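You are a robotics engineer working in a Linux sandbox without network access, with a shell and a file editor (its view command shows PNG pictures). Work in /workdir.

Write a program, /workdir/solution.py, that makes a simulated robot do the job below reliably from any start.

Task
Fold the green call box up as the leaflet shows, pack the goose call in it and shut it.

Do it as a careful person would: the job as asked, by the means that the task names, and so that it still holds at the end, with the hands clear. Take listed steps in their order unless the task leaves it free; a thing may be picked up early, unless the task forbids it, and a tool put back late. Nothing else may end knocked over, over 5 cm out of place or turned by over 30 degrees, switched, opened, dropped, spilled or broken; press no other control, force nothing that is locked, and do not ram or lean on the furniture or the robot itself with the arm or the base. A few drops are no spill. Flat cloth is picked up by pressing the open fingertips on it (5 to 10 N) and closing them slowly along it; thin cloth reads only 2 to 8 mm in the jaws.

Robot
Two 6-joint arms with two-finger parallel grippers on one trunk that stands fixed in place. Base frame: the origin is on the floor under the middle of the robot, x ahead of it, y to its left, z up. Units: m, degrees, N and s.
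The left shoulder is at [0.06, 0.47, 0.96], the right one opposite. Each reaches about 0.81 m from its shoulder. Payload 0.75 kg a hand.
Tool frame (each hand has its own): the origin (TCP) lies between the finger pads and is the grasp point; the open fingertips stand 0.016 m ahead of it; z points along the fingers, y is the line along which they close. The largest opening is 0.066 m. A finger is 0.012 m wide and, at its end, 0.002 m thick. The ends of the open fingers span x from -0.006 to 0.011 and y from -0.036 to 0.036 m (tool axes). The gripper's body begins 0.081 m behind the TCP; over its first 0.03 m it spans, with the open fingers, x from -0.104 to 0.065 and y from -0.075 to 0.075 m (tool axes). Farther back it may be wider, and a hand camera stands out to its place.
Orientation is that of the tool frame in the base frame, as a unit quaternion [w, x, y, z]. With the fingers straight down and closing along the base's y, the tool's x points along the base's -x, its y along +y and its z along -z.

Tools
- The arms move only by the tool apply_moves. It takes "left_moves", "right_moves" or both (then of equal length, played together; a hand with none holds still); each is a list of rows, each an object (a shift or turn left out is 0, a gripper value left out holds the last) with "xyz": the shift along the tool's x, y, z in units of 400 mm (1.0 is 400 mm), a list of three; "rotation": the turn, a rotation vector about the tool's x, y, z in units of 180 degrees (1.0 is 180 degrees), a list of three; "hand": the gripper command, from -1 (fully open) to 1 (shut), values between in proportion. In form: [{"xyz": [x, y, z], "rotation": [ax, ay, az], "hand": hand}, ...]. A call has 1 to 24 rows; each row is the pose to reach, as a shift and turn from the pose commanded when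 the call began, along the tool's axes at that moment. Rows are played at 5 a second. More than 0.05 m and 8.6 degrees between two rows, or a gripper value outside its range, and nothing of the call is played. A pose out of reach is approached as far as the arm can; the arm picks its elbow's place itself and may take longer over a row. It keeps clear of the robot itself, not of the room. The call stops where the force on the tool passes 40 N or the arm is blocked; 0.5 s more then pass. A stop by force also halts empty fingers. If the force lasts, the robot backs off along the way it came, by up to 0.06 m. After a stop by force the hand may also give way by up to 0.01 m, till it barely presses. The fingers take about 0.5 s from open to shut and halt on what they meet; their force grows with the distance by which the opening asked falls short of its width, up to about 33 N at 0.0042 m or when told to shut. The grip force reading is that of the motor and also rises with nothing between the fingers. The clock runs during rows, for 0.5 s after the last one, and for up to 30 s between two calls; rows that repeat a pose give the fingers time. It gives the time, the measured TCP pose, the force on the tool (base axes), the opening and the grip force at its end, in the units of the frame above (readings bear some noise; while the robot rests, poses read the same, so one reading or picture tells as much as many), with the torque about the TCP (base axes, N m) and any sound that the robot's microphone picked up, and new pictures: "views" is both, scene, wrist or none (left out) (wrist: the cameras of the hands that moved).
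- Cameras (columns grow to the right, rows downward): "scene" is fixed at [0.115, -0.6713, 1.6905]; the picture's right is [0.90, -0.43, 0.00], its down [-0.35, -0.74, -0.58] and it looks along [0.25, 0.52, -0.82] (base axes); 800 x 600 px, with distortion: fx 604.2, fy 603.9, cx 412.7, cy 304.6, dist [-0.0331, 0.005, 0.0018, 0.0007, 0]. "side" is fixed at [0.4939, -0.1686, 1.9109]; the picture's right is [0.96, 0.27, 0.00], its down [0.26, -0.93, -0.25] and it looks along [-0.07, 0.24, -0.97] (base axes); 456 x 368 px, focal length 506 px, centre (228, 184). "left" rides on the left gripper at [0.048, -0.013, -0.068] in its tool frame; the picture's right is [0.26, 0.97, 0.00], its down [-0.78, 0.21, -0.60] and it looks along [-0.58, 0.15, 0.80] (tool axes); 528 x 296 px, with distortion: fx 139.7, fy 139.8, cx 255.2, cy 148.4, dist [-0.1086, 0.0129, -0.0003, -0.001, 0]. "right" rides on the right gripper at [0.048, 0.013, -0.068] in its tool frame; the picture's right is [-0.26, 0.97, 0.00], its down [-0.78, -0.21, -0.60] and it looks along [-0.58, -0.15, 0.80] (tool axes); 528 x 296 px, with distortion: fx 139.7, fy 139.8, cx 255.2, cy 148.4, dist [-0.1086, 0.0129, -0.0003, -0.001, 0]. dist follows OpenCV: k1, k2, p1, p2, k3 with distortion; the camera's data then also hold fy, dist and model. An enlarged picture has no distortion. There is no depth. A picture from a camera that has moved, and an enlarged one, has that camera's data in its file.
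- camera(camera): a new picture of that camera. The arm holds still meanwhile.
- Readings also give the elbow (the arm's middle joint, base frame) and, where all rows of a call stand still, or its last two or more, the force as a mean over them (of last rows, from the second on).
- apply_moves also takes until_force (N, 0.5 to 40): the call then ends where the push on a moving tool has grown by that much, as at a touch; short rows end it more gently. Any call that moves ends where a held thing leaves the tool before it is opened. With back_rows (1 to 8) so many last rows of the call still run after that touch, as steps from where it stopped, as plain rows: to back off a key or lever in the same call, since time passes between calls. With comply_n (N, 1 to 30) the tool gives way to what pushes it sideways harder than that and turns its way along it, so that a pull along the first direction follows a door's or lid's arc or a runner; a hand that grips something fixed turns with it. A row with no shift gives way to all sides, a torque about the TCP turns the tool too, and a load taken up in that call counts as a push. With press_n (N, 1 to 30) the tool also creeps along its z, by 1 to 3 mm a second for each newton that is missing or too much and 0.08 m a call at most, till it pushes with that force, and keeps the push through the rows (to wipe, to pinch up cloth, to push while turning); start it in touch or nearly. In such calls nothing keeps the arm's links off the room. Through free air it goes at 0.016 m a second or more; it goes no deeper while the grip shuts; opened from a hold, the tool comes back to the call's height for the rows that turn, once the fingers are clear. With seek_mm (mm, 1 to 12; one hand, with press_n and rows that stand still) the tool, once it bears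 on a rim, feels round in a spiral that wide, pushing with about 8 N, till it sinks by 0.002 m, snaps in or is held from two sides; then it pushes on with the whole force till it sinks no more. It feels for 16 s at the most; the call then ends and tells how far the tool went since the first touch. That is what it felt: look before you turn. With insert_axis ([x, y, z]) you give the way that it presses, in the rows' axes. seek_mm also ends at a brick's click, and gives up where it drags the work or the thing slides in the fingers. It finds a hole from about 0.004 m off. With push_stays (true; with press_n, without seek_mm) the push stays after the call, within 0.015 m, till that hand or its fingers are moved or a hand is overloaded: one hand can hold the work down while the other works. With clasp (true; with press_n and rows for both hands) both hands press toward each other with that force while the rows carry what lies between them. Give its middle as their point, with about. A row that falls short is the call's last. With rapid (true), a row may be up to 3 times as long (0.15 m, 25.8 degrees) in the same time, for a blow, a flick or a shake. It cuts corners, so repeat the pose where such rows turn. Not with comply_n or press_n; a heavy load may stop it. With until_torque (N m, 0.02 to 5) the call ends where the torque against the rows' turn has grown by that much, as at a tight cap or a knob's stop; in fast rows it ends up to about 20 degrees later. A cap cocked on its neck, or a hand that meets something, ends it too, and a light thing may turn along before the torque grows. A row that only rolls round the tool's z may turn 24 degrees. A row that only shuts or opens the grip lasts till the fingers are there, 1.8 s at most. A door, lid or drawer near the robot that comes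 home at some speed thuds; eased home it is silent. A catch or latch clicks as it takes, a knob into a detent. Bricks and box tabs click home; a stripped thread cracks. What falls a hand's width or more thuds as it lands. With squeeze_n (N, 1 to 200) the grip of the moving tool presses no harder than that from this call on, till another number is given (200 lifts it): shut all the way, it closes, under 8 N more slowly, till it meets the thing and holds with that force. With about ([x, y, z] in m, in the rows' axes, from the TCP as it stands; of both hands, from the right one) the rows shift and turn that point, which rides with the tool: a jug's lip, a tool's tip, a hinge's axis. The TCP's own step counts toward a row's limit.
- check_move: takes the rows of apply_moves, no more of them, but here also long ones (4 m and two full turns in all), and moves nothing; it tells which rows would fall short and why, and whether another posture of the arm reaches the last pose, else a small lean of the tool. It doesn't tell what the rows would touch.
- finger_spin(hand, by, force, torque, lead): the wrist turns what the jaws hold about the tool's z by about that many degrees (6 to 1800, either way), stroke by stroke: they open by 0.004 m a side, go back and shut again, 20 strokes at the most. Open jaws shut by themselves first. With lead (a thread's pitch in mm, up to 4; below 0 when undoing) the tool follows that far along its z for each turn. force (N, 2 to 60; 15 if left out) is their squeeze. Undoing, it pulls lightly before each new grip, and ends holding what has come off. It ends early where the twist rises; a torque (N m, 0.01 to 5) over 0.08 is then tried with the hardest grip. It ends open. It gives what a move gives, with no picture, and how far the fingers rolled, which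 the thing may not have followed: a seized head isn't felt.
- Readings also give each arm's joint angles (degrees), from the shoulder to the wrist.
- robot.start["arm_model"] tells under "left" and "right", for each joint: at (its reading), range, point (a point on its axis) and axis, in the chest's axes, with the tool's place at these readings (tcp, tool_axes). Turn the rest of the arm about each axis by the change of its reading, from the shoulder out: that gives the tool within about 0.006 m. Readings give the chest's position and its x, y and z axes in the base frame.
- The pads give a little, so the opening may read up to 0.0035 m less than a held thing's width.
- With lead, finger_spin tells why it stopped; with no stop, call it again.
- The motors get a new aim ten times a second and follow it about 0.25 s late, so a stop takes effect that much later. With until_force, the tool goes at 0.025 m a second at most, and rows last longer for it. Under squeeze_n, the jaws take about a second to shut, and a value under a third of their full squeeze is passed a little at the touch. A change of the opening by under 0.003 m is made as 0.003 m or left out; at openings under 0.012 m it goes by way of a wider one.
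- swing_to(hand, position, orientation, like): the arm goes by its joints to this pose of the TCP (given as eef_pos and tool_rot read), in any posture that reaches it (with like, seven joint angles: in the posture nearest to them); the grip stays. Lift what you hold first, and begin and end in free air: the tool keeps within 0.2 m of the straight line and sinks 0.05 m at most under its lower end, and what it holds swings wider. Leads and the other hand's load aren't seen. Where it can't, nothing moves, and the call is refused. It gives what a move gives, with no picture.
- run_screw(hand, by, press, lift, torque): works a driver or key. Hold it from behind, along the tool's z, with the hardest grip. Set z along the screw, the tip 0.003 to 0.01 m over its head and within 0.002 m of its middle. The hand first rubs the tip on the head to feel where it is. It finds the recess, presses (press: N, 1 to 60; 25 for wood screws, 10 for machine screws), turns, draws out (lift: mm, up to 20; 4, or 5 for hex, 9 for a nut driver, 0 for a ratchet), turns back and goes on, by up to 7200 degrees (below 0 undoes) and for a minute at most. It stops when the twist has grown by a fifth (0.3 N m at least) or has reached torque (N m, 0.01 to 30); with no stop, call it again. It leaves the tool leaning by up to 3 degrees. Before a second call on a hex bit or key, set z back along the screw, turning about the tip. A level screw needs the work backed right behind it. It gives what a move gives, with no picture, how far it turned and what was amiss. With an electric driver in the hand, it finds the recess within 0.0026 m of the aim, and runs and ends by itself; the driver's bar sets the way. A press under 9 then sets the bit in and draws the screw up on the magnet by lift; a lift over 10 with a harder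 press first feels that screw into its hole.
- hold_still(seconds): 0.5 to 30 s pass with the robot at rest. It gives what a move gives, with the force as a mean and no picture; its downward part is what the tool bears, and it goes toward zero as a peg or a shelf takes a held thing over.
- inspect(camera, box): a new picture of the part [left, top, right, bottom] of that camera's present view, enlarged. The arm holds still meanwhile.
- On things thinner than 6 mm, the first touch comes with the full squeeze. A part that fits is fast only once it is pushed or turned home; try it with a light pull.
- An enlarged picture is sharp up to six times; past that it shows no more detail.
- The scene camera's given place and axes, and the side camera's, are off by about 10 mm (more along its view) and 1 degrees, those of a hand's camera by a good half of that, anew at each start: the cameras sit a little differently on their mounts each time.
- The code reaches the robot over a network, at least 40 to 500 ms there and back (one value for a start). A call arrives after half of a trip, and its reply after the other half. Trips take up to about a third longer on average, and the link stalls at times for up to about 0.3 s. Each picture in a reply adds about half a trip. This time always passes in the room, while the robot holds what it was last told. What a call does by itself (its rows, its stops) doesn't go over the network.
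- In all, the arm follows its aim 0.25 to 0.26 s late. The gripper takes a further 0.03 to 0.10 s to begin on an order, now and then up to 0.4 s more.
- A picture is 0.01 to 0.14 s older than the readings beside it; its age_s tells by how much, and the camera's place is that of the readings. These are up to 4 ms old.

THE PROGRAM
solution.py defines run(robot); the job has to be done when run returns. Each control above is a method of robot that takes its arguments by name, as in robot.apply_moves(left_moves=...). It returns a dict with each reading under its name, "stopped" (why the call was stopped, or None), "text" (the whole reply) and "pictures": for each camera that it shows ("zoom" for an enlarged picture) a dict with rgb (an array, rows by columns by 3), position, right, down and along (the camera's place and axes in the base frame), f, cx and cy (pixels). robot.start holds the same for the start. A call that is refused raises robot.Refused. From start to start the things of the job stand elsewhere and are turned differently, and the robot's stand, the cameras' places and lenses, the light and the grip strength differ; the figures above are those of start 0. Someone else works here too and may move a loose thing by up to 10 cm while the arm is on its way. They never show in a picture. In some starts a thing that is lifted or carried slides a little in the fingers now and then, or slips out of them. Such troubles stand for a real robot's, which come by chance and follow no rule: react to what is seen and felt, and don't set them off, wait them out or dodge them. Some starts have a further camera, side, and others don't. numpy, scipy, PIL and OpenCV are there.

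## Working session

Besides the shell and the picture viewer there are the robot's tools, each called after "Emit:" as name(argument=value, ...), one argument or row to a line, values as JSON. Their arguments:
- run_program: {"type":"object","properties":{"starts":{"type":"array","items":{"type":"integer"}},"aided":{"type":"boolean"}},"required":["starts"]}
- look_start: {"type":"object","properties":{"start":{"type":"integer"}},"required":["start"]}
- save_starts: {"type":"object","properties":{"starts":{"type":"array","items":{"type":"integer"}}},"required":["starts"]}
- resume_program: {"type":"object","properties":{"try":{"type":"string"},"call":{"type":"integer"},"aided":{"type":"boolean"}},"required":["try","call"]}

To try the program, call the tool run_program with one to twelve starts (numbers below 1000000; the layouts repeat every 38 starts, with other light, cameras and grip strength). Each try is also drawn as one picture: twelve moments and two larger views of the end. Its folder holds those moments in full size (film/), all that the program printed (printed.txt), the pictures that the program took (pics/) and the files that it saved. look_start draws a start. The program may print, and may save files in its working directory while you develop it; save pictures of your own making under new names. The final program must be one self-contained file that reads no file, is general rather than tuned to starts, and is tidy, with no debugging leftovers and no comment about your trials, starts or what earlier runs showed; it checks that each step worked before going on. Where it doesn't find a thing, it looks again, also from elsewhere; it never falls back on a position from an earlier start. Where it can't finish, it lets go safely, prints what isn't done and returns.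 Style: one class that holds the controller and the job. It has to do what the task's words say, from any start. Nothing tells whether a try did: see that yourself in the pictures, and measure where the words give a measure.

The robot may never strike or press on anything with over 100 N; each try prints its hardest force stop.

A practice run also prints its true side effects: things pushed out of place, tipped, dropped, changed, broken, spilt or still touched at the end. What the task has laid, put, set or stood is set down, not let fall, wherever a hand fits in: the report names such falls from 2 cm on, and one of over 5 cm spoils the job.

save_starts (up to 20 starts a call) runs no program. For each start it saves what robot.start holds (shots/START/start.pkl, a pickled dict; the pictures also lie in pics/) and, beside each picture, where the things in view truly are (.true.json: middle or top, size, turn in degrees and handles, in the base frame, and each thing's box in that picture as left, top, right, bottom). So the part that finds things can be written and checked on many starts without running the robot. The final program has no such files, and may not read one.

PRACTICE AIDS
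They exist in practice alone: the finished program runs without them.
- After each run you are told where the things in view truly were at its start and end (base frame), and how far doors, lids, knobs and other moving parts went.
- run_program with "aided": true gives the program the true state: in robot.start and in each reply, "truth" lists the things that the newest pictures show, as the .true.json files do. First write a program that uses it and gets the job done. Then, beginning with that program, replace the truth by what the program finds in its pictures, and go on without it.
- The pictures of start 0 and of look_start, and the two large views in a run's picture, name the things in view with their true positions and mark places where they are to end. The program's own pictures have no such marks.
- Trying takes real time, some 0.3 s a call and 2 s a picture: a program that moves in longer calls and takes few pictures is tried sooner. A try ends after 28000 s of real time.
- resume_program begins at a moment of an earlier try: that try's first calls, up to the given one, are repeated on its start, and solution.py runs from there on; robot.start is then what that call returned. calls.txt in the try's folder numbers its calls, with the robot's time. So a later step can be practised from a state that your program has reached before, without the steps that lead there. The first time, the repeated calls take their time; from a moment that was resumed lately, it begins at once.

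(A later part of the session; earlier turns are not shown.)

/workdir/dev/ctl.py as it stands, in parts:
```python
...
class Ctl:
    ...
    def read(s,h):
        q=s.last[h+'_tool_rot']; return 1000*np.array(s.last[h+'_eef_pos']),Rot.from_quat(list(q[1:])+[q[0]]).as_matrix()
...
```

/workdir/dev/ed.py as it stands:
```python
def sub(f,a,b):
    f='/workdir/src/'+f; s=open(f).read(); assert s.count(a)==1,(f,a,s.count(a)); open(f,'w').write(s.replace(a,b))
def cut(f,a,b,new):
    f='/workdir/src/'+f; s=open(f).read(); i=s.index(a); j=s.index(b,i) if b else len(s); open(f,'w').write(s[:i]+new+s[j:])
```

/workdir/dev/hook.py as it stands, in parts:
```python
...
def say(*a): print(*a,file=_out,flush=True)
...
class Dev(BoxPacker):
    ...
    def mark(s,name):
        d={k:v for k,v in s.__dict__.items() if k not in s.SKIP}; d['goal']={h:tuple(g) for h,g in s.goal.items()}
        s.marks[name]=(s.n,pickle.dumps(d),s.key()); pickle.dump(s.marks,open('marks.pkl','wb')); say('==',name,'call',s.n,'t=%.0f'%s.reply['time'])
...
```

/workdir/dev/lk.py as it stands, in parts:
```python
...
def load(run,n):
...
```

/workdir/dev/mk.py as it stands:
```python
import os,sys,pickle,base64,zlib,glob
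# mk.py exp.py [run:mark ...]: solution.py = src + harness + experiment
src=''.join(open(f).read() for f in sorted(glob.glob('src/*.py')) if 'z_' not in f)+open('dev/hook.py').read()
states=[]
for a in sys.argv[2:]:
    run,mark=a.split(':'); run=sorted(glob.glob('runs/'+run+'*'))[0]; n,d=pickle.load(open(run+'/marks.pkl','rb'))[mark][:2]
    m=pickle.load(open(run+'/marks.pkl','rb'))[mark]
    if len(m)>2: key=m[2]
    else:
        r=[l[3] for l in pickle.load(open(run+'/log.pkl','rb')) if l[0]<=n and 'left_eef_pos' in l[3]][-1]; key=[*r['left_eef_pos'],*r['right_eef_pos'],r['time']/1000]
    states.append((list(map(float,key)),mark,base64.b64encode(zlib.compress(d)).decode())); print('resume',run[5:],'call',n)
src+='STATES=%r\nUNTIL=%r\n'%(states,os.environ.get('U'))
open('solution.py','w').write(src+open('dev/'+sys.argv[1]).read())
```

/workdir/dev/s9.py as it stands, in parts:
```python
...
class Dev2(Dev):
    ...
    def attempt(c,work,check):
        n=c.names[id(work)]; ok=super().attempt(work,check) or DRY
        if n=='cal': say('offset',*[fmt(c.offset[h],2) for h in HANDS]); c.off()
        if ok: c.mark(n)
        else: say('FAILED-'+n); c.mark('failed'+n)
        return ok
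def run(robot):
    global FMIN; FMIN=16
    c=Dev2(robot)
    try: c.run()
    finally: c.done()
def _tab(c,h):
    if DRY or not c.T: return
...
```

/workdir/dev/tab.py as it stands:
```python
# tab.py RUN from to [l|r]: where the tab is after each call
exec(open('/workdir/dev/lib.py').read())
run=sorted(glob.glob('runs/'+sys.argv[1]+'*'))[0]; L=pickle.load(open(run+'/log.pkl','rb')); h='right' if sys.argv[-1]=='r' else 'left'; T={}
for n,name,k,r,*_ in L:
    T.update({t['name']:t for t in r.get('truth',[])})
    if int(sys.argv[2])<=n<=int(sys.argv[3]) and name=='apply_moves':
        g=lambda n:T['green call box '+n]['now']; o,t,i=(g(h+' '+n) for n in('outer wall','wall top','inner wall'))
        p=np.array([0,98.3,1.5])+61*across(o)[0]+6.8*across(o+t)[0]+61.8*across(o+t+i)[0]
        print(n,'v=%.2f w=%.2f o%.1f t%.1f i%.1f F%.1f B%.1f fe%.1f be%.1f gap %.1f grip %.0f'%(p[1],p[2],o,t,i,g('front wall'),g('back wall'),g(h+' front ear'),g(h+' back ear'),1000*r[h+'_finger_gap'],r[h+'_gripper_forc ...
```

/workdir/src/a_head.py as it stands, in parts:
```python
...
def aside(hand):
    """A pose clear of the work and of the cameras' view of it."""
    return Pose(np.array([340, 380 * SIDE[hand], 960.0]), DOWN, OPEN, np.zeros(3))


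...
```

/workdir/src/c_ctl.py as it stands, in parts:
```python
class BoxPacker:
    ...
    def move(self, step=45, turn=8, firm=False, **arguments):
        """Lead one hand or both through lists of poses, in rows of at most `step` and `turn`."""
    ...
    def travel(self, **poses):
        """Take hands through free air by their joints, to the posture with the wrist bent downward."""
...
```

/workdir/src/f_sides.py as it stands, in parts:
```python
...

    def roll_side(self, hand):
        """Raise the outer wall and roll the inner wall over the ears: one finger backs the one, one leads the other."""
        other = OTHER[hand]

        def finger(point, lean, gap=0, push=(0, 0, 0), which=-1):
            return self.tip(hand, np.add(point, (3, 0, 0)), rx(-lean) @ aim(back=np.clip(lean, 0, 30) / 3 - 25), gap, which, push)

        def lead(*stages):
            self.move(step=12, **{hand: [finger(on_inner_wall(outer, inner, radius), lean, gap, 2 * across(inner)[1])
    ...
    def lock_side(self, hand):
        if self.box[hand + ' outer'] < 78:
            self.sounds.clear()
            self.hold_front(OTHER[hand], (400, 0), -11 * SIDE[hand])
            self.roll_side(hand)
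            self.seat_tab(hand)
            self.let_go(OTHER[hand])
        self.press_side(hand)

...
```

```bash
cd /workdir; for r in 066 067; do bash dev/sum.sh $r; done; python3 dev/tab.py 066 205 218;  python3 dev/tab.py 067 256 272
```

```text
runs/066_start46
  failedsideL 236 B=79 F=89 Lbe=95 Lfe=90 Lid=-5 Rbe=95 Rfe=103 box=(402,0,741,-10) call=(580,-263,756,-90) Li=74 Lo=52 Lt=33 tab t34 i74 look0.86{'lefttop':(56,33,7),'leftinner':(54,74,9)} FAILED-sideL
  failedsideL 271 box=(402,1,741,-11) tab t34 i74 look0.88{'lefttop':(60,33,5),'leftinner':(46,74,8)} FAILED-sideL
  failedsideL 306 box=(402,1,741,-10) tab t34 i74 look0.86{'lefttop':(46,33,6),'leftinner':(61,74,8)} FAILED-sideL
  END  WITHDRAW
Not done: lock the left side, lock the right side (three attempts did not do it).
runs/067_start42
  failedsideL 283 B=67 F=89 Lbe=88 Lfe=90 Rbe=95 Rfe=103 T=11 box=(401,-4,741,-11) call=(578,-285,756,89) Li=73 Lo=52 Lt=33 tab t33 i73 look0.85 LOOKOFF7 FAILED-sideL
  failedsideL 318  tab t33 i74 look0.83{'lefttop':(47,33,4)} LOOKOFF7 FAILED-sideL
  failedsideL 353 box=(400,-4,741,-10) tab t33 i74 look0.86{'lefttop':(47,33,4),'leftinner':(63,74,7)} LOOKOFF8 FAILED-sideL
  END  WITHDRAW
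Not done: lock the left side, lock the right side (three attempts did not do it).
205 v=219.80 w=43.61 o11.7 t7.7 i7.0 F90.2 B72.4 fe103.1 be95.1 gap 0.0 grip 25 
206 v=119.51 w=128.56 o74.0 t7.1 i5.8 F90.0 B72.4 fe103.1 be95.1 gap 62.2 grip 0 
207 v=33.43 w=86.77 o90.8 t57.8 i11.8 F90.0 B72.4 fe104.0 be96.7 gap 56.2 grip 0 
208 v=36.01 w=38.50 o90.3 t66.3 i49.0 F90.0 B72.5 fe103.1 be98.2 gap 46.6 grip 0 
209 v=64.64 w=10.89 o90.6 t55.5 i97.6 F89.9 B72.3 fe98.7 be94.2 gap 27.4 grip 4 
210 v=89.36 w=4.77 o90.5 t53.4 i123.4 F89.9 B72.6 fe90.0 be90.0 gap 8.9 grip 33 
211 v=80.28 w=6.58 o90.1 t48.1 i119.8 F89.9 B72.8 fe89.9 be89.6 gap 14.4 grip 12 
212 v=85.82 w=5.36 o90.4 t50.5 i122.8 F89.8 B73.2 fe90.2 be89.9 gap 14.4 grip 8 
213 v=79.61 w=6.94 o90.2 t45.8 i121.3 F91.5 B73.5 fe90.1 be89.7 gap 21.1 grip 10 
214 v=91.60 w=4.52 o90.5 t55.3 i123.7 F91.5 B73.9 fe89.9 be90.0 gap 8.5 grip 30 
215 v=89.31 w=4.71 o90.4 t54.2 i122.6 F91.5 B74.3 fe90.0 be90.0 gap 10.4 grip 11 
216 v=90.12 w=4.60 o90.4 t55.0 i122.6 F91.3 B74.8 fe90.0 be90.0 gap 10.4 grip 12 
217 v=84.51 w=5.64 o90.4 t49.3 i122.7 F91.5 B75.2 fe90.1 be89.9 gap 16.6 grip 9 
218 v=91.86 w=4.42 o90.5 t56.3 i123.0 F91.5 B75.6 fe89.9 be90.1 gap 8.1 grip 32 
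256 v=221.04 w=40.46 o10.9 t7.0 i6.3 F90.4 B70.4 fe103.0 be88.3 gap 0.0 grip 17 
257 v=121.15 w=128.11 o72.6 t7.6 i6.6 F90.2 B70.4 fe103.0 be88.3 gap 62.1 grip 0 
258 v=37.76 w=95.98 o90.8 t48.1 i13.1 F90.2 B70.4 fe103.0 be94.2 gap 57.0 grip 0 
259 v=32.43 w=46.78 o90.5 t67.4 i39.3 F90.2 B70.2 fe103.0 be98.2 gap 46.5 grip 1 
260 v=62.15 w=11.58 o90.6 t60.0 i90.8 F90.2 B69.8 fe99.9 be94.4 gap 25.8 grip 4 
261 v=79.92 w=6.09 o89.6 t54.9 i113.1 F90.1 B69.4 fe90.6 be89.3 gap 13.2 grip 18 
262 v=79.49 w=6.47 o89.7 t52.0 i115.4 F90.0 B69.2 fe90.5 be89.3 gap 15.6 grip 14 
263 v=78.89 w=6.66 o89.7 t51.6 i115.2 F90.0 B69.0 fe90.5 be89.3 gap 14.1 grip 16 
264 v=74.97 w=8.12 o89.6 t48.6 i114.2 F90.3 B68.9 fe90.5 be89.3 gap 19.8 grip 8 
265 v=88.07 w=5.01 o90.4 t52.0 i123.5 F90.4 B68.7 fe90.0 be90.0 gap 9.6 grip 21 
266 v=84.42 w=5.54 o90.3 t50.6 i121.4 F90.2 B68.4 fe89.9 be89.7 gap 11.7 grip 12 
267 v=89.64 w=4.70 o90.4 t54.2 i122.9 F89.9 B68.1 fe89.9 be90.0 gap 10.8 grip 9 
268 v=82.95 w=5.96 o90.2 t49.0 i121.5 F91.5 B67.9 fe89.8 be89.7 gap 17.1 grip 7 
269 v=90.48 w=4.63 o90.5 t54.4 i123.5 F91.5 B67.7 fe89.9 be90.0 gap 9.3 grip 21 
270 v=89.42 w=4.71 o90.4 t54.2 i122.7 F91.5 B67.5 fe90.0 be90.0 gap 10.2 grip 12 
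271 v=90.50 w=4.52 o90.4 t55.7 i122.3 F91.4 B67.2 fe89.9 be90.0 gap 10.2 grip 8 
272 v=84.25 w=5.62 o90.3 t50.1 i121.7 F91.5 B67.0 fe89.8 be89.7 gap 16.2 grip 7 
```

```bash
cd /workdir && for r in 059 061 055; do bash dev/sum.sh $r | grep -E "^runs|walls|faced|ears" | cut -c1-170; done; python3 - <<'E'
exec(open('/workdir/dev/lib.py').read())
L=pickle.load(open('runs/061_start46/log.pkl','rb')); T={}
for n,name,k,r,cmd,goal,ex in L:
    T.update({t['name']:t for t in r.get('truth',[])})
    w=[w for w in ex['where'] if w not in('move','play','call','travel')][-1]
    if w in('fold_back','fold_walls','fold_ear','fold_ears','turn_box','wait'):
        g=lambda m:T['green call box '+m]['now']; print(n,w,'t%.0f'%r.get('time',0),'F',g('front wall'),'B',g('back wall'),'lid',g('lid'),'flap',g('tuck flap'),end=' | ' if n%2 else '\n')
E
```

```text
runs/059_start40
  walls 137 box=(338,55,741,92) F=89 B=84 Lid=-5 T=5 Lfe=-16 Rfe=-16 Lbe=-6 Rbe=-6 bears 3.1 look1.00{'front':(166,89,7)}
  faced 146 box=(387,-4,741,1) look0.88{'front':(165,87,3)}
  earsL 170 box=(386,-6,741,1) F=74 B=70 Lfe=103 Lbe=96
  earsR 194 box=(385,-5,741,1) Rfe=103 Rbe=96
runs/059_start41
  walls 142 box=(340,53,741,95) F=90 B=84 Lid=-4 Lfe=-17 Rfe=-17 Lbe=-6 Rbe=-6 bears 3.6
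  faced 151 box=(383,1,741,1) look0.83
  earsL 175 box=(383,2,741,1) F=75 B=70 Lfe=103 Lbe=98
  earsR 199 Rfe=103 Rbe=98
runs/059_start43
  walls 178 box=(337,49,742,94) F=89 B=84 Lid=-6 T=12 Lfe=-16 Rfe=-16 bears 3.6 look1.00{'front':(177,89,9)}
  faced 187 box=(386,-1,741,0) look0.96{'front':(175,86,4)}
  earsL 211 box=(386,-1,742,0) F=73 B=70 Lfe=103 Lbe=96
  earsR 235 box=(385,-1,741,0) Rfe=103 Rbe=98
runs/059_start45
  failedwalls 78 box=(305,120,742,55) look0.88 #62stop #65stop WITHDRAW FAILED-walls
  walls 162 box=(340,54,741,94) F=89 B=84 Lid=-16 Lfe=-16 Rfe=-16 Lbe=-8 Rbe=-8 bears 2.3 look0.73{'lid':(-5,-16,3)}
  faced 171 box=(386,0,741,1) look0.74
  earsL 195 F=74 B=69 Lfe=103 Lbe=96 look0.79
  earsR 219 Rfe=103 Rbe=95 look0.78
runs/061_start42
  walls 192 box=(345,55,741,91) F=89 B=81 Lid=-2 T=12 Rfe=-14 Lfe=-14 bears 4.8 look0.78 LOOKOFF6
  faced 201 box=(389,-7,741,0) look0.77 LOOKOFF8
  earsL 225 F=72 B=66 Lfe=103 Lbe=88 LOOKOFF8
  earsR 249 box=(388,-7,741,0) B=70 Rfe=103 Rbe=96 LOOKOFF7
runs/061_start44
  walls 174 box=(343,64,741,90) F=89 B=85 Lid=-5 Lfe=-13 Rfe=-13 Rbe=-8 Lbe=-8 bears 2.4
  faced 183 box=(387,-2,741,1)
  earsL 207 box=(386,-3,741,1) F=74 B=70 Lfe=103 Lbe=96
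  earsR 231 box=(386,-2,741,1) Rfe=103 Rbe=96
runs/061_start46
  walls 141 box=(345,52,741,95) F=90 B=85 Lid=-5 Lfe=-18 Rfe=-18 Lbe=-8 Rbe=-8 bears 3.2 #122stop look0.83{'front':(76,90,1)}
  faced 150 box=(387,-3,741,1) look0.86
  earsL 174 F=73 B=71 Lfe=103 Lbe=95
  earsR 198 box=(386,-3,741,1) Rfe=103 Rbe=95
runs/061_start47
  failedwalls 78 box=(278,154,742,42) LOOKOFF9 #62stop #65stop WITHDRAW LOOKOFF8 FAILED-walls
  walls 177 box=(335,60,741,95) F=89 B=86 Lid=-5 T=5 Lfe=-13 Rfe=-13 Lbe=-9 Rbe=-9 bears 3.2 #158stop LOOKOFF7
  faced 186 box=(378,-1,741,0) LOOKOFF7
  earsL 210 box=(380,-3,741,-2) F=74 B=70 Lfe=103 Lbe=97 LOOKOFF8
  earsR 234 Rfe=103 Rbe=97 LOOKOFF7
runs/055_start40
  END box=(389,-19,760,141,21) B=20 T=18 #130stop #134stop #137stop #140stop #144stop #147stop #151thud look0.75{'front':(93,69,0),'back':(2,20,1)} FAILED-walls
Not done: fold the back wall, turn the box, fold the left ears, fold the right ears, lock the left side, lock the right side, fold the wings and the flap, pack the call, 
runs/055_start41
Not done: fold the back wall, turn the box, fold the left ears, fold the right ears, lock the left side, lock the right side, fold the wings and the flap, pack the call, 
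runs/055_start43
Not done: fold the back wall, turn the box, fold the left ears, fold the right ears, lock the left side, lock the right side, fold the wings and the flap, pack the call, 
runs/055_start45
Not done: fold the back wall, turn the box, fold the left ears, fold the right ears, lock the left side, lock the right side, fold the wings and the flap, pack the call, 
126 fold_back t238 F 147.2 B 0.0 lid 11.7 flap 0.8
127 fold_back t240 F 147.4 B -0.0 lid 11.7 flap 0.8 | 128 fold_back t242 F 147.6 B -0.0 lid 11.7 flap 0.8
129 fold_back t245 F 147.8 B 10.7 lid 36.9 flap 1.4 | 130 fold_back t248 F 148.0 B 52.7 lid 58.5 flap 1.4
131 fold_back t253 F 148.2 B 21.3 lid 26.6 flap 1.4 | 132 fold_back t256 F 148.3 B 30.5 lid 45.5 flap 1.4
133 fold_back t259 F 149.1 B 140.2 lid -27.8 flap 0.6 | 134 wait t290 F 150.2 B 144.9 lid -34.9 flap 0.3
135 fold_walls t292 F 89.9 B 84.9 lid -5.2 flap 0.3 | 136 fold_walls t293 F 89.9 B 84.9 lid -5.2 flap 0.3
142 turn_box t301 F 89.9 B 84.9 lid -5.2 flap 0.3
143 turn_box t304 F 90.1 B 84.6 lid -5.2 flap 0.3 | 144 turn_box t308 F 88.8 B 84.1 lid -5.2 flap 0.3
145 turn_box t310 F 88.7 B 83.6 lid -5.1 flap 0.3 | 151 fold_ears t321 F 88.7 B 83.6 lid -5.1 flap 0.3 | 155 fold_ear t332 F 88.7 B 83.6 lid -5.1 flap 0.3 | 156 fold_ear t335 F 88.7 B 92.8 lid -5.0 flap 0.3
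157 fold_ear t337 F 88.7 B 79.5 lid -5.0 flap 0.3 | 158 fold_ear t339 F 88.7 B 70.7 lid -5.0 flap 0.3
159 wait t350 F 88.7 B 70.7 lid -5.0 flap 0.3 | 160 fold_ear t352 F 88.7 B 70.7 lid -5.0 flap 0.3
161 fold_ear t354 F 88.7 B 70.7 lid -5.0 flap 0.3 | 162 fold_ear t356 F 88.7 B 70.7 lid -5.0 flap 0.3
163 fold_ear t359 F 93.2 B 70.7 lid -5.0 flap 0.3 | 164 fold_ear t361 F 82.6 B 70.7 lid -5.0 flap 0.3
165 fold_ear t363 F 72.8 B 70.7 lid -5.0 flap 0.3 | 166 wait t374 F 72.8 B 70.7 lid -5.0 flap 0.3
167 fold_ear t376 F 72.8 B 70.7 lid -5.0 flap 0.3 | 168 fold_ear t378 F 72.8 B 70.7 lid -5.0 flap 0.3
169 fold_ears t379 F 72.8 B 70.7 lid -5.0 flap 0.3 | 175 fold_ears t391 F 72.8 B 70.7 lid -5.0 flap 0.3 | 179 fold_ear t402 F 72.8 B 70.9 lid -5.0 flap 0.3 | 180 fold_ear t405 F 72.8 B 92.8 lid -4.9 flap 0.3
181 fold_ear t407 F 72.8 B 79.8 lid -4.9 flap 0.3 | 182 fold_ear t409 F 72.8 B 71.9 lid -4.9 flap 0.3
183 wait t420 F 72.8 B 71.8 lid -4.9 flap 0.3 | 184 fold_ear t423 F 72.8 B 71.8 lid -4.9 flap 0.3
185 fold_ear t424 F 72.8 B 71.8 lid -4.9 flap 0.3 | 186 fold_ear t426 F 72.8 B 71.8 lid -4.9 flap 0.3
187 fold_ear t429 F 92.7 B 71.8 lid -4.9 flap 0.3 | 188 fold_ear t431 F 82.8 B 71.8 lid -4.9 flap 0.3
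189 fold_ear t433 F 74.0 B 71.8 lid -4.9 flap 0.3 | 190 wait t444 F 73.4 B 71.8 lid -4.9 flap 0.3
191 fold_ear t446 F 73.4 B 71.8 lid -4.9 flap 0.3 | 192 fold_ear t448 F 73.4 B 71.8 lid -4.9 flap 0.3
193 fold_ears t450 F 73.4 B 71.7 lid -4.9 flap 0.3 | 
```

```bash
cd /workdir && python3 - <<'E'
exec(open('dev/ed.py').read())
sub('f_sides.py','    def roll_side(self, hand):','''    def raise_back(self):
        """Folding its ears leaves the back wall leaning out, with the ears in the sides' way: press it up by one."""
        on_ear = partial(self.laid_across, 'right')
        self.travel(right=on_ear(-10, 125, 110), left=aside('left'))
        self.move(right=[on_ear(24, 76, 72)])
        self.move(step=4, right=[on_ear(18, 76, 59, 4)] + [on_ear(11, 76, 50, 5)] * 3)
        self.move(right=[on_ear(10, 76, 70), on_ear(-10, 125, 110)])

    def roll_side(self, hand):''')
sub('f_sides.py',"            self.sounds.clear()\n","            self.sounds.clear()\n            if hand == 'left':\n                self.raise_back()\n")
s=open('dev/s9.py').read()
s=s.replace("else: say('FAILED-'+n); c.mark('failed'+n)","else:\n            say('FAILED-'+n); c.mark('failed'+n); c.fails=getattr(c,'fails',0)+1\n            if c.fails>=FAILS: raise SystemError('enough')")
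s=s.replace("    try: c.run()\n","    try: c.run()\n    except SystemError: pass\n")
open('dev/s9.py','w').write(s)
s=open('dev/mk.py').read()
s=s.replace("UNTIL=%r\\n'%(states,os.environ.get('U'))","UNTIL=%r\\nFAILS=%d\\n'%(states,os.environ.get('U'),int(os.environ.get('F',99)))")
open('dev/mk.py','w').write(s)
E
python3 dev/mk.py s9.py && python3 dev/dry.py 1 | tail -12
F=1 U=sideR python3 dev/mk.py s9.py 061_start42:earsR 061_start44:earsR 061_start46:earsR 061_start47:earsR 059_start41:earsR 059_start40:earsR 059_start43:earsR 059_start45:earsR >/dev/null
```

```text
== earsR call 122 t=341
  #135 ['lead:1029'] {'left jump': -21}
== sideL call 146 t=391
  #155 ['lead:1029'] {'right jump': -21}
== sideR call 166 t=434
  #185 ['turn:1245'] {'left deck': 7}
== wings call 199 t=514
== packed call 208 t=537
  #210 ['shut_lid:1308'] {'right table': -4}
== shut call 228 t=596
The box is folded, packed and shut.
time 596 calls 228
```

Emit:
resume_program(
  try="061_start46",
  call=198,
  aided=true,
)

```text
start 46: the program ran to its end; ended at 570 s after 52 calls; force stops 0; side effects: none; picture: runs/068_start46/film.png
truly, at the start (base frame, m): green call box middle [0.348, 0.035, 0.741], turned -90.0 degrees; goose call middle [0.434, -0.28, 0.756], turned -23.0 degrees; green call box inside top [0.352, 0.035, 0.743], turned -90.0 degrees; green call box right inner wall middle [0.347, -0.161, 0.741], turned to -0.0 degrees (shut 90.0, open 0.0); green call box right wall top middle [0.347, -0.128, 0.741], turned to -0.0 degrees (shut 90.0, open 0.0); green call box right outer wall middle [0.347, -0.094, 0.741], turned to -0.0 degrees (shut 90.0, open 0.0); green call box right front ear middle [0.267, -0.082, 0.741], turned to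 -0.0 degrees (shut 90.0, open 0.0); green call box front wall middle [0.266, 0.035, 0.741], turned to 0.0 degrees (shut 90.0, open 0.0); green call box right back ear middle [0.428, -0.083, 0.741], turned to 0.0 degrees (shut 90.0, open 0.0); green call box left front ear middle [0.267, 0.153, 0.741], turned to -0.0 degrees (shut 90.0, open 0.0); green call box left outer wall middle [0.348, 0.164, 0.741], turned to -0.0 degrees (shut 90.0, open 0.0); green call box left wall top middle [0.348, 0.198, 0.741], turned to -0.0 degrees (shut 90.0, open 0.0); green call box back wall middle [0.43, 0.035, 0.741], turned to -0.0 degrees (shut 90.0, open 0.0); green call box left inner wall middle [0.348, 0.231, 0.741], turned to -0.0 degrees (shut 90.0, open 0.0); green call box right lid wing middle [0.51, -0.075, 0.741], turned to 0.0 degrees (shut 90.0, open 0.0); green call box left back ear middle [0.428, 0.152, 0.741], turned to 0.0 degrees (shut 90.0, open 0.0)
truly, at the end (base frame, m): green call box middle [0.402, 0.003, 0.741], turned -78.0 degrees; goose call middle [0.58, -0.263, 0.756], turned -90.0 degrees; green call box inside top [0.405, 0.004, 0.743], turned -78.0 degrees; green call box left lid wing middle [0.435, 0.121, 0.852], turned to 0.1 degrees (shut 90.0, open 0.0); green call box right lid wing middle [0.479, -0.093, 0.852], turned to 0.2 degrees (shut 90.0, open 0.0); green call box right wall top middle [0.421, -0.09, 0.802], turned to 94.4 degrees (shut 90.0, open 0.0); green call box left wall top middle [0.382, 0.096, 0.802], turned to 93.6 degrees (shut 90.0, open 0.0); green call box right front ear middle [0.392, -0.096, 0.771], turned to 89.8 degrees (shut 90.0, open 0.0); green call box right outer wall middle [0.422, -0.094, 0.772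], turned to 89.6 degrees (shut 90.0, open 0.0); green call box right inner wall middle [0.42, -0.087, 0.772], turned to 84.9 degrees (shut 90.0, open 0.0); green call box left outer wall middle [0.382, 0.099, 0.772], turned to 89.6 degrees (shut 90.0, open 0.0); green call box left inner wall middle [0.383, 0.092, 0.772], turned to 85.7 degrees (shut 90.0, open 0.0); green call box tuck flap middle [0.463, 0.016, 0.929], turned to 0.2 degrees (shut 90.0, open 0.0); green call box lid middle [0.457, 0.014, 0.852], turned to -4.5 degrees (shut 90.0, open 0.0); green call box front wall middle [0.351, -0.008, 0.772], turned to 89.6 degrees (shut 90.0, open 0.0); green call box back wall middle [0.452, 0.013, 0.772], turned to 89.5 degrees (shut 90.0, open 0.0)
truly, parts that move: green call box right inner wall turns from 90 (shut) to 0 (open) degrees: -0 at the start, -0 to 107 on the way, 84.9 at the end; green call box right wall top turns from 90 (shut) to 0 (open) degrees: -0 at the start, -0 to 98.6 on the way, 94.4 at the end; green call box right outer wall turns from 90 (shut) to 0 (open) degrees: -0 at the start, -0 to 90.6 on the way, 89.6 at the end; green call box right front ear turns from 90 (shut) to 0 (open) degrees: -0 at the start, -0 to 103.2 on the way, 89.8 at the end; green call box front wall turns from 90 (shut) to 0 (open) degrees: 0 at the start, 0 to 90.2 on the way, 89.6 at the end; green call box right back ear turns from 90 (shut) to 0 (open) degrees: 0 at the start, 0 to 99.9 on the way, 89.6 at the end; green call box left front ear turns from 90 (shut) to 0 (open) degrees: -0 at the start, -0 to 104 on the way, 89.8 at the end; green call box left outer wall turns from 90 (shut) to 0 (open) degrees: -0 at the start, -0 to 90.8 on the way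, 89.6 at the end
The box is folded, packed and shut.
```

Emit:
resume_program(
  try="061_start42",
  call=249,
  aided=true,
)

```text
start 42: the program ran to its end; ended at 558 s after 42 calls; force stops 0; side effects: none; picture: runs/069_start42/film.png
truly, at the start (base frame, m): green call box middle [0.356, 0.152, 0.741], turned -92.0 degrees; goose call middle [0.413, -0.194, 0.756], turned 89.0 degrees; green call box inside top [0.36, 0.152, 0.743], turned -92.0 degrees; green call box right inner wall middle [0.348, -0.044, 0.741], turned to -0.0 degrees (shut 90.0, open 0.0); green call box right wall top middle [0.349, -0.011, 0.741], turned to -0.0 degrees (shut 90.0, open 0.0); green call box right outer wall middle [0.351, 0.023, 0.741], turned to -0.0 degrees (shut 90.0, open 0.0); green call box right back ear middle [0.432, 0.031, 0.741], turned to 0.0 degrees (shut 90.0, open 0.0); green call box right lid wing middle [0.514, 0.036, 0.741], turned to 0.0 degrees (shut 90.0, open 0.0); green call box right front ear middle [0.271, 0.038, 0.741], turned to -0.0 degrees (shut 90.0, open 0.0); green call box left wall top middle [0.363, 0.315, 0.741], turned to -0.0 degrees (shut 90.0, open 0.0); green call box left outer wall middle [0.362, 0.281, 0.741], turned to -0.0 degrees (shut 90.0, open 0.0); green call box left inner wall middle [0.365, 0.348, 0.741], turned to -0.0 degrees (shut 90.0, open 0.0); green call box left back ear middle [0.442, 0.266, 0.741], turned to 0.0 degrees (shut 90.0, open 0.0); green call box left front ear middle [0.281, 0.273, 0.741], turned to -0.0 degrees (shut 90.0, open 0.0); green call box left lid wing middle [0.523, 0.254, 0.741], turned to 0.0 degrees (shut 90.0, open 0.0); green call box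 back wall middle [0.438, 0.148, 0.741], turned to -0.0 degrees (shut 90.0, open 0.0)
truly, at the end (base frame, m): green call box middle [0.401, -0.01, 0.741], turned -100.0 degrees; goose call middle [0.578, -0.285, 0.756], turned 89.0 degrees; green call box inside top [0.405, -0.011, 0.743], turned -100.0 degrees; green call box left inner wall middle [0.42, 0.097, 0.806], turned to 71.4 degrees (shut 90.0, open 0.0); green call box left wall top middle [0.424, 0.124, 0.793], turned to 36.9 degrees (shut 90.0, open 0.0); green call box left lid wing middle [0.49, 0.085, 0.851], turned to 0.0 degrees (shut 90.0, open 0.0); green call box right lid wing middle [0.452, -0.13, 0.851], turned to 0.5 degrees (shut 90.0, open 0.0); green call box left front ear middle [0.388, 0.089, 0.771], turned to 90.0 degrees (shut 90.0, open 0.0); green call box left outer wall middle [0.421, 0.106, 0.766], turned to 51.7 degrees (shut 90.0, open 0.0); green call box left back ear middle [0.451, 0.078, 0.774], turned to 88.5 degrees (shut 90.0, open 0.0); green call box right inner wall middle [0.367, -0.203, 0.743], turned to 0.4 degrees (shut 90.0, open 0.0); green call box tuck flap middle [0.48, -0.024, 0.926], turned to 11.4 degrees (shut 90.0, open 0.0); green call box right wall top middle [0.372, -0.17, 0.742], turned to 1.0 degrees (shut 90.0, open 0.0); green call box lid middle [0.471, -0.022, 0.851], turned to -1.5 degrees (shut 90.0, open 0.0); green call box right back ear middle [0.418, -0.107, 0.774], turned to 95.3 degrees (shut 90.0, open 0.0); green call box right outer wall middle [0.378, -0.137, 0.742], turned to 0.6 degrees (shut 90.0, open 0.0)
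truly, parts that move: green call box right inner wall turns from 90 (shut) to 0 (open) degrees: -0 at the start, -0.1 to 0.4 on the way, 0.4 at the end; green call box right wall top turns from 90 (shut) to 0 (open) degrees: -0 at the start, -0.1 to 1.1 on the way, 1 at the end; green call box right outer wall turns from 90 (shut) to 0 (open) degrees: -0 at the start, -0 to 6.7 on the way, 0.6 at the end; green call box right back ear turns from 90 (shut) to 0 (open) degrees: 0 at the start, 0 to 101.3 on the way, 95.3 at the end; green call box right lid wing turns from 90 (shut) to 0 (open) degrees: 0 at the start, 0 to 0.5 on the way, 0.5 at the end; green call box right front ear turns from 90 (shut) to 0 (open) degrees: -0 at the start, -0 to 103.1 on the way, 102.9 at the end; green call box left wall top turns from 90 (shut) to 0 (open) degrees: -0 at the start, -0 to 70.9 on the way, 36.9 at the end; green call box left outer wall turns from 90 (shut) to 0 (open) degrees: -0 at the start, -0 to 90.8 on the way, 51.7 at the end
```

```bash
cd /workdir; for r in 068 069; do bash dev/sum.sh $r; done; python3 dev/tab.py 068 211 220;  python3 dev/tab.py 069 262 280
```

```text
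runs/068_start46
  sideL 226 B=88 F=90 Lbe=90 Lfe=90 Lid=-5 Rbe=95 Rfe=103 box=(402,-3,741,-11) call=(580,-263,756,-90) Li=85 Lo=90 Lt=94 #216click tab t79 i100
  sideR 250 Rbe=90 Rfe=90 box=(402,3,741,12) Ro=90 Rt=94 Ri=85 #240click tab t84 i95
  END 
runs/069_start42
  failedsideL 291 B=80 F=89 Lbe=88 Lfe=90 Rbe=95 Rfe=103 T=11 box=(401,-10,741,-10) call=(578,-285,756,89) Li=71 Lo=52 Lt=37 tab t37 i71 look0.86 LOOKOFF8 FAILED-sideL
  END 
211 v=33.55 w=87.13 o90.8 t58.2 i11.0 F89.9 B81.0 fe104.0 be95.1 gap 58.5 grip 0 
212 v=35.18 w=36.56 o90.7 t81.2 i33.9 F89.9 B81.4 fe103.1 be95.2 gap 46.6 grip 0 
213 v=74.07 w=3.68 o90.2 t85.4 i78.2 F89.9 B82.2 fe94.4 be92.7 gap 26.3 grip 1 
214 v=91.98 w=2.92 o89.9 t71.0 i109.1 F89.8 B82.3 fe89.5 be89.5 gap 8.1 grip 33 
215 v=91.92 w=2.75 o90.1 t72.4 i107.7 F89.8 B82.3 fe89.6 be89.6 gap 8.9 grip 11 
216 v=92.03 w=1.84 o90.3 t80.1 i100.3 F89.6 B87.0 fe89.8 be89.8 gap 8.9 grip 9 click
217 v=90.76 w=2.03 o89.6 t79.2 i100.0 F89.6 B88.4 fe89.8 be89.5 gap 30.0 grip 0 
218 v=90.76 w=2.03 o89.6 t79.2 i100.0 F89.6 B88.4 fe89.8 be89.5 gap 30.0 grip 0 
219 v=90.76 w=2.03 o89.6 t79.2 i100.0 F89.6 B88.4 fe89.8 be89.5 gap 0.0 grip 25 
220 v=90.75 w=0.28 o89.7 t93.9 i85.4 F89.6 B88.4 fe89.8 be89.5 gap 0.0 grip 25 
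262 v=39.54 w=98.97 o90.8 t45.0 i13.3 F90.1 B78.1 fe103.0 be92.2 gap 58.5 grip 0 
263 v=33.07 w=45.81 o90.3 t66.2 i41.8 F90.1 B78.3 fe103.0 be93.1 gap 47.1 grip 0 
264 v=72.37 w=6.66 o88.8 t70.9 i90.6 F90.1 B78.5 fe91.9 be89.1 gap 27.0 grip 1 
265 v=91.95 w=3.39 o90.0 t66.7 i113.2 F91.3 B78.9 fe89.5 be90.0 gap 8.7 grip 23 
266 v=91.82 w=3.80 o90.3 t62.6 i117.0 F91.2 B79.3 fe89.8 be89.9 gap 8.7 grip 9 
267 v=91.91 w=3.75 o90.3 t63.0 i116.7 F90.9 B79.9 fe89.8 be89.8 gap 9.3 grip 10 
268 v=90.82 w=4.14 o90.4 t59.3 i119.2 F90.2 B80.0 fe89.9 be89.9 gap 14.4 grip 2 
269 v=91.94 w=4.02 o90.4 t60.4 i119.2 F90.1 B80.0 fe89.9 be89.9 gap 8.4 grip 22 
270 v=91.92 w=3.97 o90.4 t60.8 i118.8 F90.2 B80.0 fe89.9 be90.0 gap 8.7 grip 10 
271 v=91.96 w=3.86 o90.3 t62.0 i117.7 F90.1 B80.1 fe89.8 be89.9 gap 9.3 grip 11 
272 v=88.12 w=4.45 o90.2 t57.8 i118.1 F90.4 B80.1 fe89.9 be89.7 gap 14.4 grip 1 
273 v=91.85 w=4.05 o90.4 t60.1 i119.4 F89.7 B80.1 fe89.9 be89.9 gap 8.4 grip 23 
274 v=91.82 w=4.00 o90.4 t60.6 i118.9 F89.7 B80.1 fe89.9 be90.0 gap 8.7 grip 9 
275 v=91.96 w=3.86 o90.3 t62.0 i117.7 F89.7 B80.2 fe89.8 be89.9 gap 9.0 grip 10 
276 v=90.34 w=4.26 o90.4 t58.3 i119.7 F89.8 B80.2 fe90.0 be89.9 gap 14.4 grip 0 
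277 v=91.95 w=4.04 o90.4 t60.2 i119.4 F89.5 B80.2 fe89.9 be89.9 gap 8.4 grip 23 
278 v=91.92 w=3.98 o90.4 t60.7 i118.9 F89.5 B80.2 fe89.9 be90.0 gap 8.7 grip 9 
279 v=91.97 w=3.87 o90.3 t61.9 i117.8 F89.5 B80.2 fe89.8 be89.9 gap 9.3 grip 10 
280 v=89.08 w=4.37 o90.3 t57.8 i119.0 F89.3 B80.2 fe90.0 be89.8 gap 14.4 grip 1 
```

```bash
cd /workdir && grep -E "^#(2[5-7][0-9]) " runs/069_start42/out.txt | cut -c1-170 | head -20; grep -E "^#(2[0-4][0-9]) " runs/068_start46/out.txt | cut -c1-170; grep -h "offset\|seen-true" runs/06[1]*/out.txt runs/059*/out.txt
```

```text
#250 L[-37 382 201] e[2 0 -3] R[-10 126 108] e[0 1 -2] g0.0 | B=70 F=73 Lbe=88 Lfe=103 Lid=-2 Rbe=96 Rfe=103 T=12 box=(388,-7,741,0) call=(578,-285,756,89)
#251 R[24 79 71] e[0 3 -1] g0.0 |
#252 R[10 76 45] e[-1 0 -5] g0.0 | B=93 Rbe=101 box=(395,-10,741,2)
#253 R[-8 124 111] e[2 -1 1] g0.0 | B=82 Rbe=96
#254 L[-40 381 202] e[-1 -1 -3] R[-52 38 102] e[-1 -1 2] |
#255 R[-50 39 31] e[1 -1 -2] g2.1 | B=80 F=89 box=(388,-11,741,1)
#256 R[-51 41 31] e[0 0 -2] g2.1 F[1 0 23] | B=79 F=90 Rbe=95 box=(401,-11,742,-10)
#257 L[4 264 70] e[1 -1 -0] g0.0 |
#258 L[3 255 17] e[0 0 -1] g0.0 R[-52 49 41] e[-1 0 -4] g2.1 | F=89 Ro=7 Rt=1 box=(400,-16,757,-10,8)
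#259 L[3 205 16] e[1 -0 -2] g0.0 | box=(400,-17,757,-11,8)
#260 R[-49 42 30] e[2 2 -3] g2.1 F[-0 4 18] | B=78 F=90 Li=6 Lo=9 Lt=6 Ro=1 box=(403,-15,742,-12)
#261 L[2 117 102] e[-1 -5 0] | Li=7 Lo=69 Lt=8
#262 L[6 55 80] e[3 1 -0] | Lbe=92 Li=13 Lo=91 Lt=45 box=(403,-15,741,-12)
#263 L[7 54 53] e[4 1 -0] | Lbe=93 Li=42 Lo=90 Lt=66 box=(403,-14,741,-12)
#264 L[5 69 29] e[2 -3 2] | Lbe=89 Lfe=92 Li=91 Lo=89 Lt=71
#265 L[-0 85 29] e[-5 -9 -1] g8.7 | B=79 F=91 Lbe=90 Lfe=90 Li=113 Lo=90 Lt=67 box=(402,-13,743,-11,2)
#266 L[0 85 28] e[-5 -9 -1] g8.7 | Li=117 Lt=63 box=(402,-13,742,-11,1)
#267 L[-1 86 13] e[-6 -8 -3] g9.3 | B=80 box=(402,-13,741,-11)
#268 L[4 88 26] e[-1 -6 -1] | F=90 Li=119 Lt=59 box=(402,-12,742,-11,1)
#269 L[1 86 28] e[-4 -8 -2] g8.4 | Lt=60
#200 R[24 76 72] e[-0 -0 -0] g0.0 |
#201 R[10 76 47] e[-1 0 -3] g0.0 | B=93 Rbe=100 box=(392,-4,741,3)
#202 R[-8 124 110] e[2 -1 -0] g0.0 | B=85 Rbe=95
#203 L[-38 382 206] e[1 -1 2] R[-51 40 101] e[0 -0 1] |
#204 R[-51 41 33] e[0 1 -0] g1.9 | B=82 F=89 box=(385,-5,741,2)
#205 R[-53 41 33] e[-1 1 -0] g1.9 F[1 2 21] | F=90 box=(399,-2,741,-10)
#206 L[5 266 70] e[2 1 -0] g0.0 | box=(400,-2,742,-10)
#207 L[3 255 17] e[-0 -0 -1] g0.0 R[-53 49 43] e[-1 0 -2] g1.9 | Ro=10 box=(400,-6,759,-10,10)
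#208 L[2 205 17] e[-1 -0 -1] g0.0 |
#209 R[-50 41 32] e[1 1 -1] g1.9 F[-1 5 19] | B=81 Li=7 Lo=11 Lt=7 Ro=1 Rt=1 box=(403,-5,742,-12)
#210 L[1 119 102] e[-2 -2 0] | Li=6 Lo=73 box=(403,-4,742,-11)
#211 L[6 56 81] e[2 2 1] | Lfe=104 Li=11 Lo=91 Lt=58 box=(403,-4,741,-11)
#212 L[5 54 53] e[1 2 -1] | Lfe=103 Li=34 Lt=81
#213 L[4 73 27] e[0 1 1] | B=82 Lbe=93 Lfe=94 Li=78 Lo=90 Lt=85
#214 L[2 91 29] e[-3 -3 -1] g8.1 | Lbe=90 Lfe=90 Li=109 Lt=71 box=(402,-4,742,-11)
#215 L[2 91 29] e[-3 -3 -0] g8.9 F[-12 10 6] | Li=108 Lt=72 box=(402,-4,741,-11)
#216 L[1 91 17] e[-4 -3 1] g8.9 F[-4 2 18] | B=87 Li=100 Lt=80 heard: click
#217 L[5 94 102] e[0 -0 2] | B=88 Lt=79 box=(402,-4,742,-11)
#218 R[-52 39 101] e[-0 -1 1] | box=(402,-4,741,-11)
#219 L[-4 83 74] e[1 1 -0] g0.0 |
#220 L[-6 83 64] e[-1 1 -1] g0.0 F[-4 1 17] | Li=85 Lt=94
#221 L[-6 110 110] e[-1 0 -0] g0.0 | box=(402,-3,741,-11)
#222 L[-51 167 199] e[-0 1 -0] R[36 276 199] e[0 -1 -1] |
#227 L[-53 41 99] e[-2 1 -1] R[15 381 206] e[2 -0 2] | Ro=0
#228 L[-53 40 32] e[-1 -0 -1] g1.9 | B=89 Li=86 box=(399,-2,742,-11)
#229 L[-52 42 32] e[-1 2 -1] g1.9 F[1 1 21] | box=(401,2,742,11)
#230 R[4 265 69] e[1 0 -0] g0.0 |
#231 L[-53 50 42] e[-2 1 -3] g1.9 R[3 255 17] e[-0 -0 -1] g0.0 | box=(399,6,760,11,11)
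#232 R[3 205 17] e[0 0 -1] g0.0 |
#233 L[-51 42 32] e[0 2 -1] g1.9 F[-4 9 19] | Ri=6 Ro=11 Rt=7 box=(402,5,742,12)
#234 R[3 118 102] e[-0 -3 0] | Ro=73
#235 R[7 56 82] e[3 2 1] | Ri=11 Ro=91 Rt=59 box=(402,5,741,12)
#236 R[5 53 54] e[2 0 0] | Ri=13 Ro=90 Rt=98 box=(402,4,741,12)
#237 R[4 70 28] e[1 -2 1] | Rbe=93 Rfe=94 Ri=60 Rt=99 box=(402,5,741,12)
#238 R[4 90 32] e[-1 -4 2] g8.5 | Rbe=90 Rfe=90 Ri=107 Rt=73 box=(403,4,741,12)
#239 R[4 90 32] e[-1 -4 3] g8.9 | Ri=105 Rt=75
#240 R[2 90 18] e[-3 -4 2] g8.9 F[-7 5 21] | Ri=96 Rt=85 heard: click
#241 R[6 92 102] e[1 -2 2] | B=90 Lid=-4 Ri=95 Rt=84 box=(403,4,742,12)
#242 L[-51 40 101] e[0 -0 1] | box=(403,4,741,12)
#243 R[-3 83 73] e[2 1 -1] g0.0 |
#244 R[-4 83 65] e[1 1 0] g0.0 F[-4 -1 17] | Ri=85 Rt=94
#245 R[-5 111 109] e[-0 1 -1] g0.0 | box=(402,3,741,12)
#246 L[32 235 200] e[-0 -0 0] R[-53 208 198] e[-0 0 -1] |
offset [-0.63 1.53 -1.56 0.08 4.03 -2.38] [2.57 0.34 -0.74 -3.39 -1.21 7.25]
  seen-true [-5.9 6.0 0.2]
offset [-0.65 -0.06 -0.49 2.57 1.63 -2.35] [0.60 -0.25 0.37 -1.38 -0.03 -3.99]
  seen-true [-2.8 -0.8 -0.2]
offset [1.23 0.26 -0.29 -2.55 0.05 -0.14] [0.81 -0.27 0.15 -1.34 -0.24 -1.60]
  seen-true [-4.0 0.5 -0.3]
offset [-0.50 0.09 -0.35 2.65 -2.16 2.35] [-1.45 -0.22 0.26 2.67 -1.09 -7.45]
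  seen-true [8.2 -2.4 -0.1]
offset [-0.63 -0.17 0.16 1.33 0.47 0.80] [0.46 0.17 -0.27 -0.32 -0.31 2.71]
  seen-true [-2.0 1.1 0.2]
offset [-0.33 -0.41 0.45 1.42 -1.33 -0.59] [0.74 0.27 -0.14 -2.41 -0.63 4.58]
  seen-true [2.4 -1.9 0.3]
offset [-0.90 -0.43 0.29 2.08 0.08 -0.86] [0.70 -0.16 0.13 -1.04 -1.52 4.28]
  seen-true [1.5 0.8 0.8]
offset [0.61 0.45 -0.68 -0.32 -0.21 -0.90] [-0.80 -0.34 0.56 1.38 0.40 1.33]
  seen-true [0.0 -1.2 -0.6]
```

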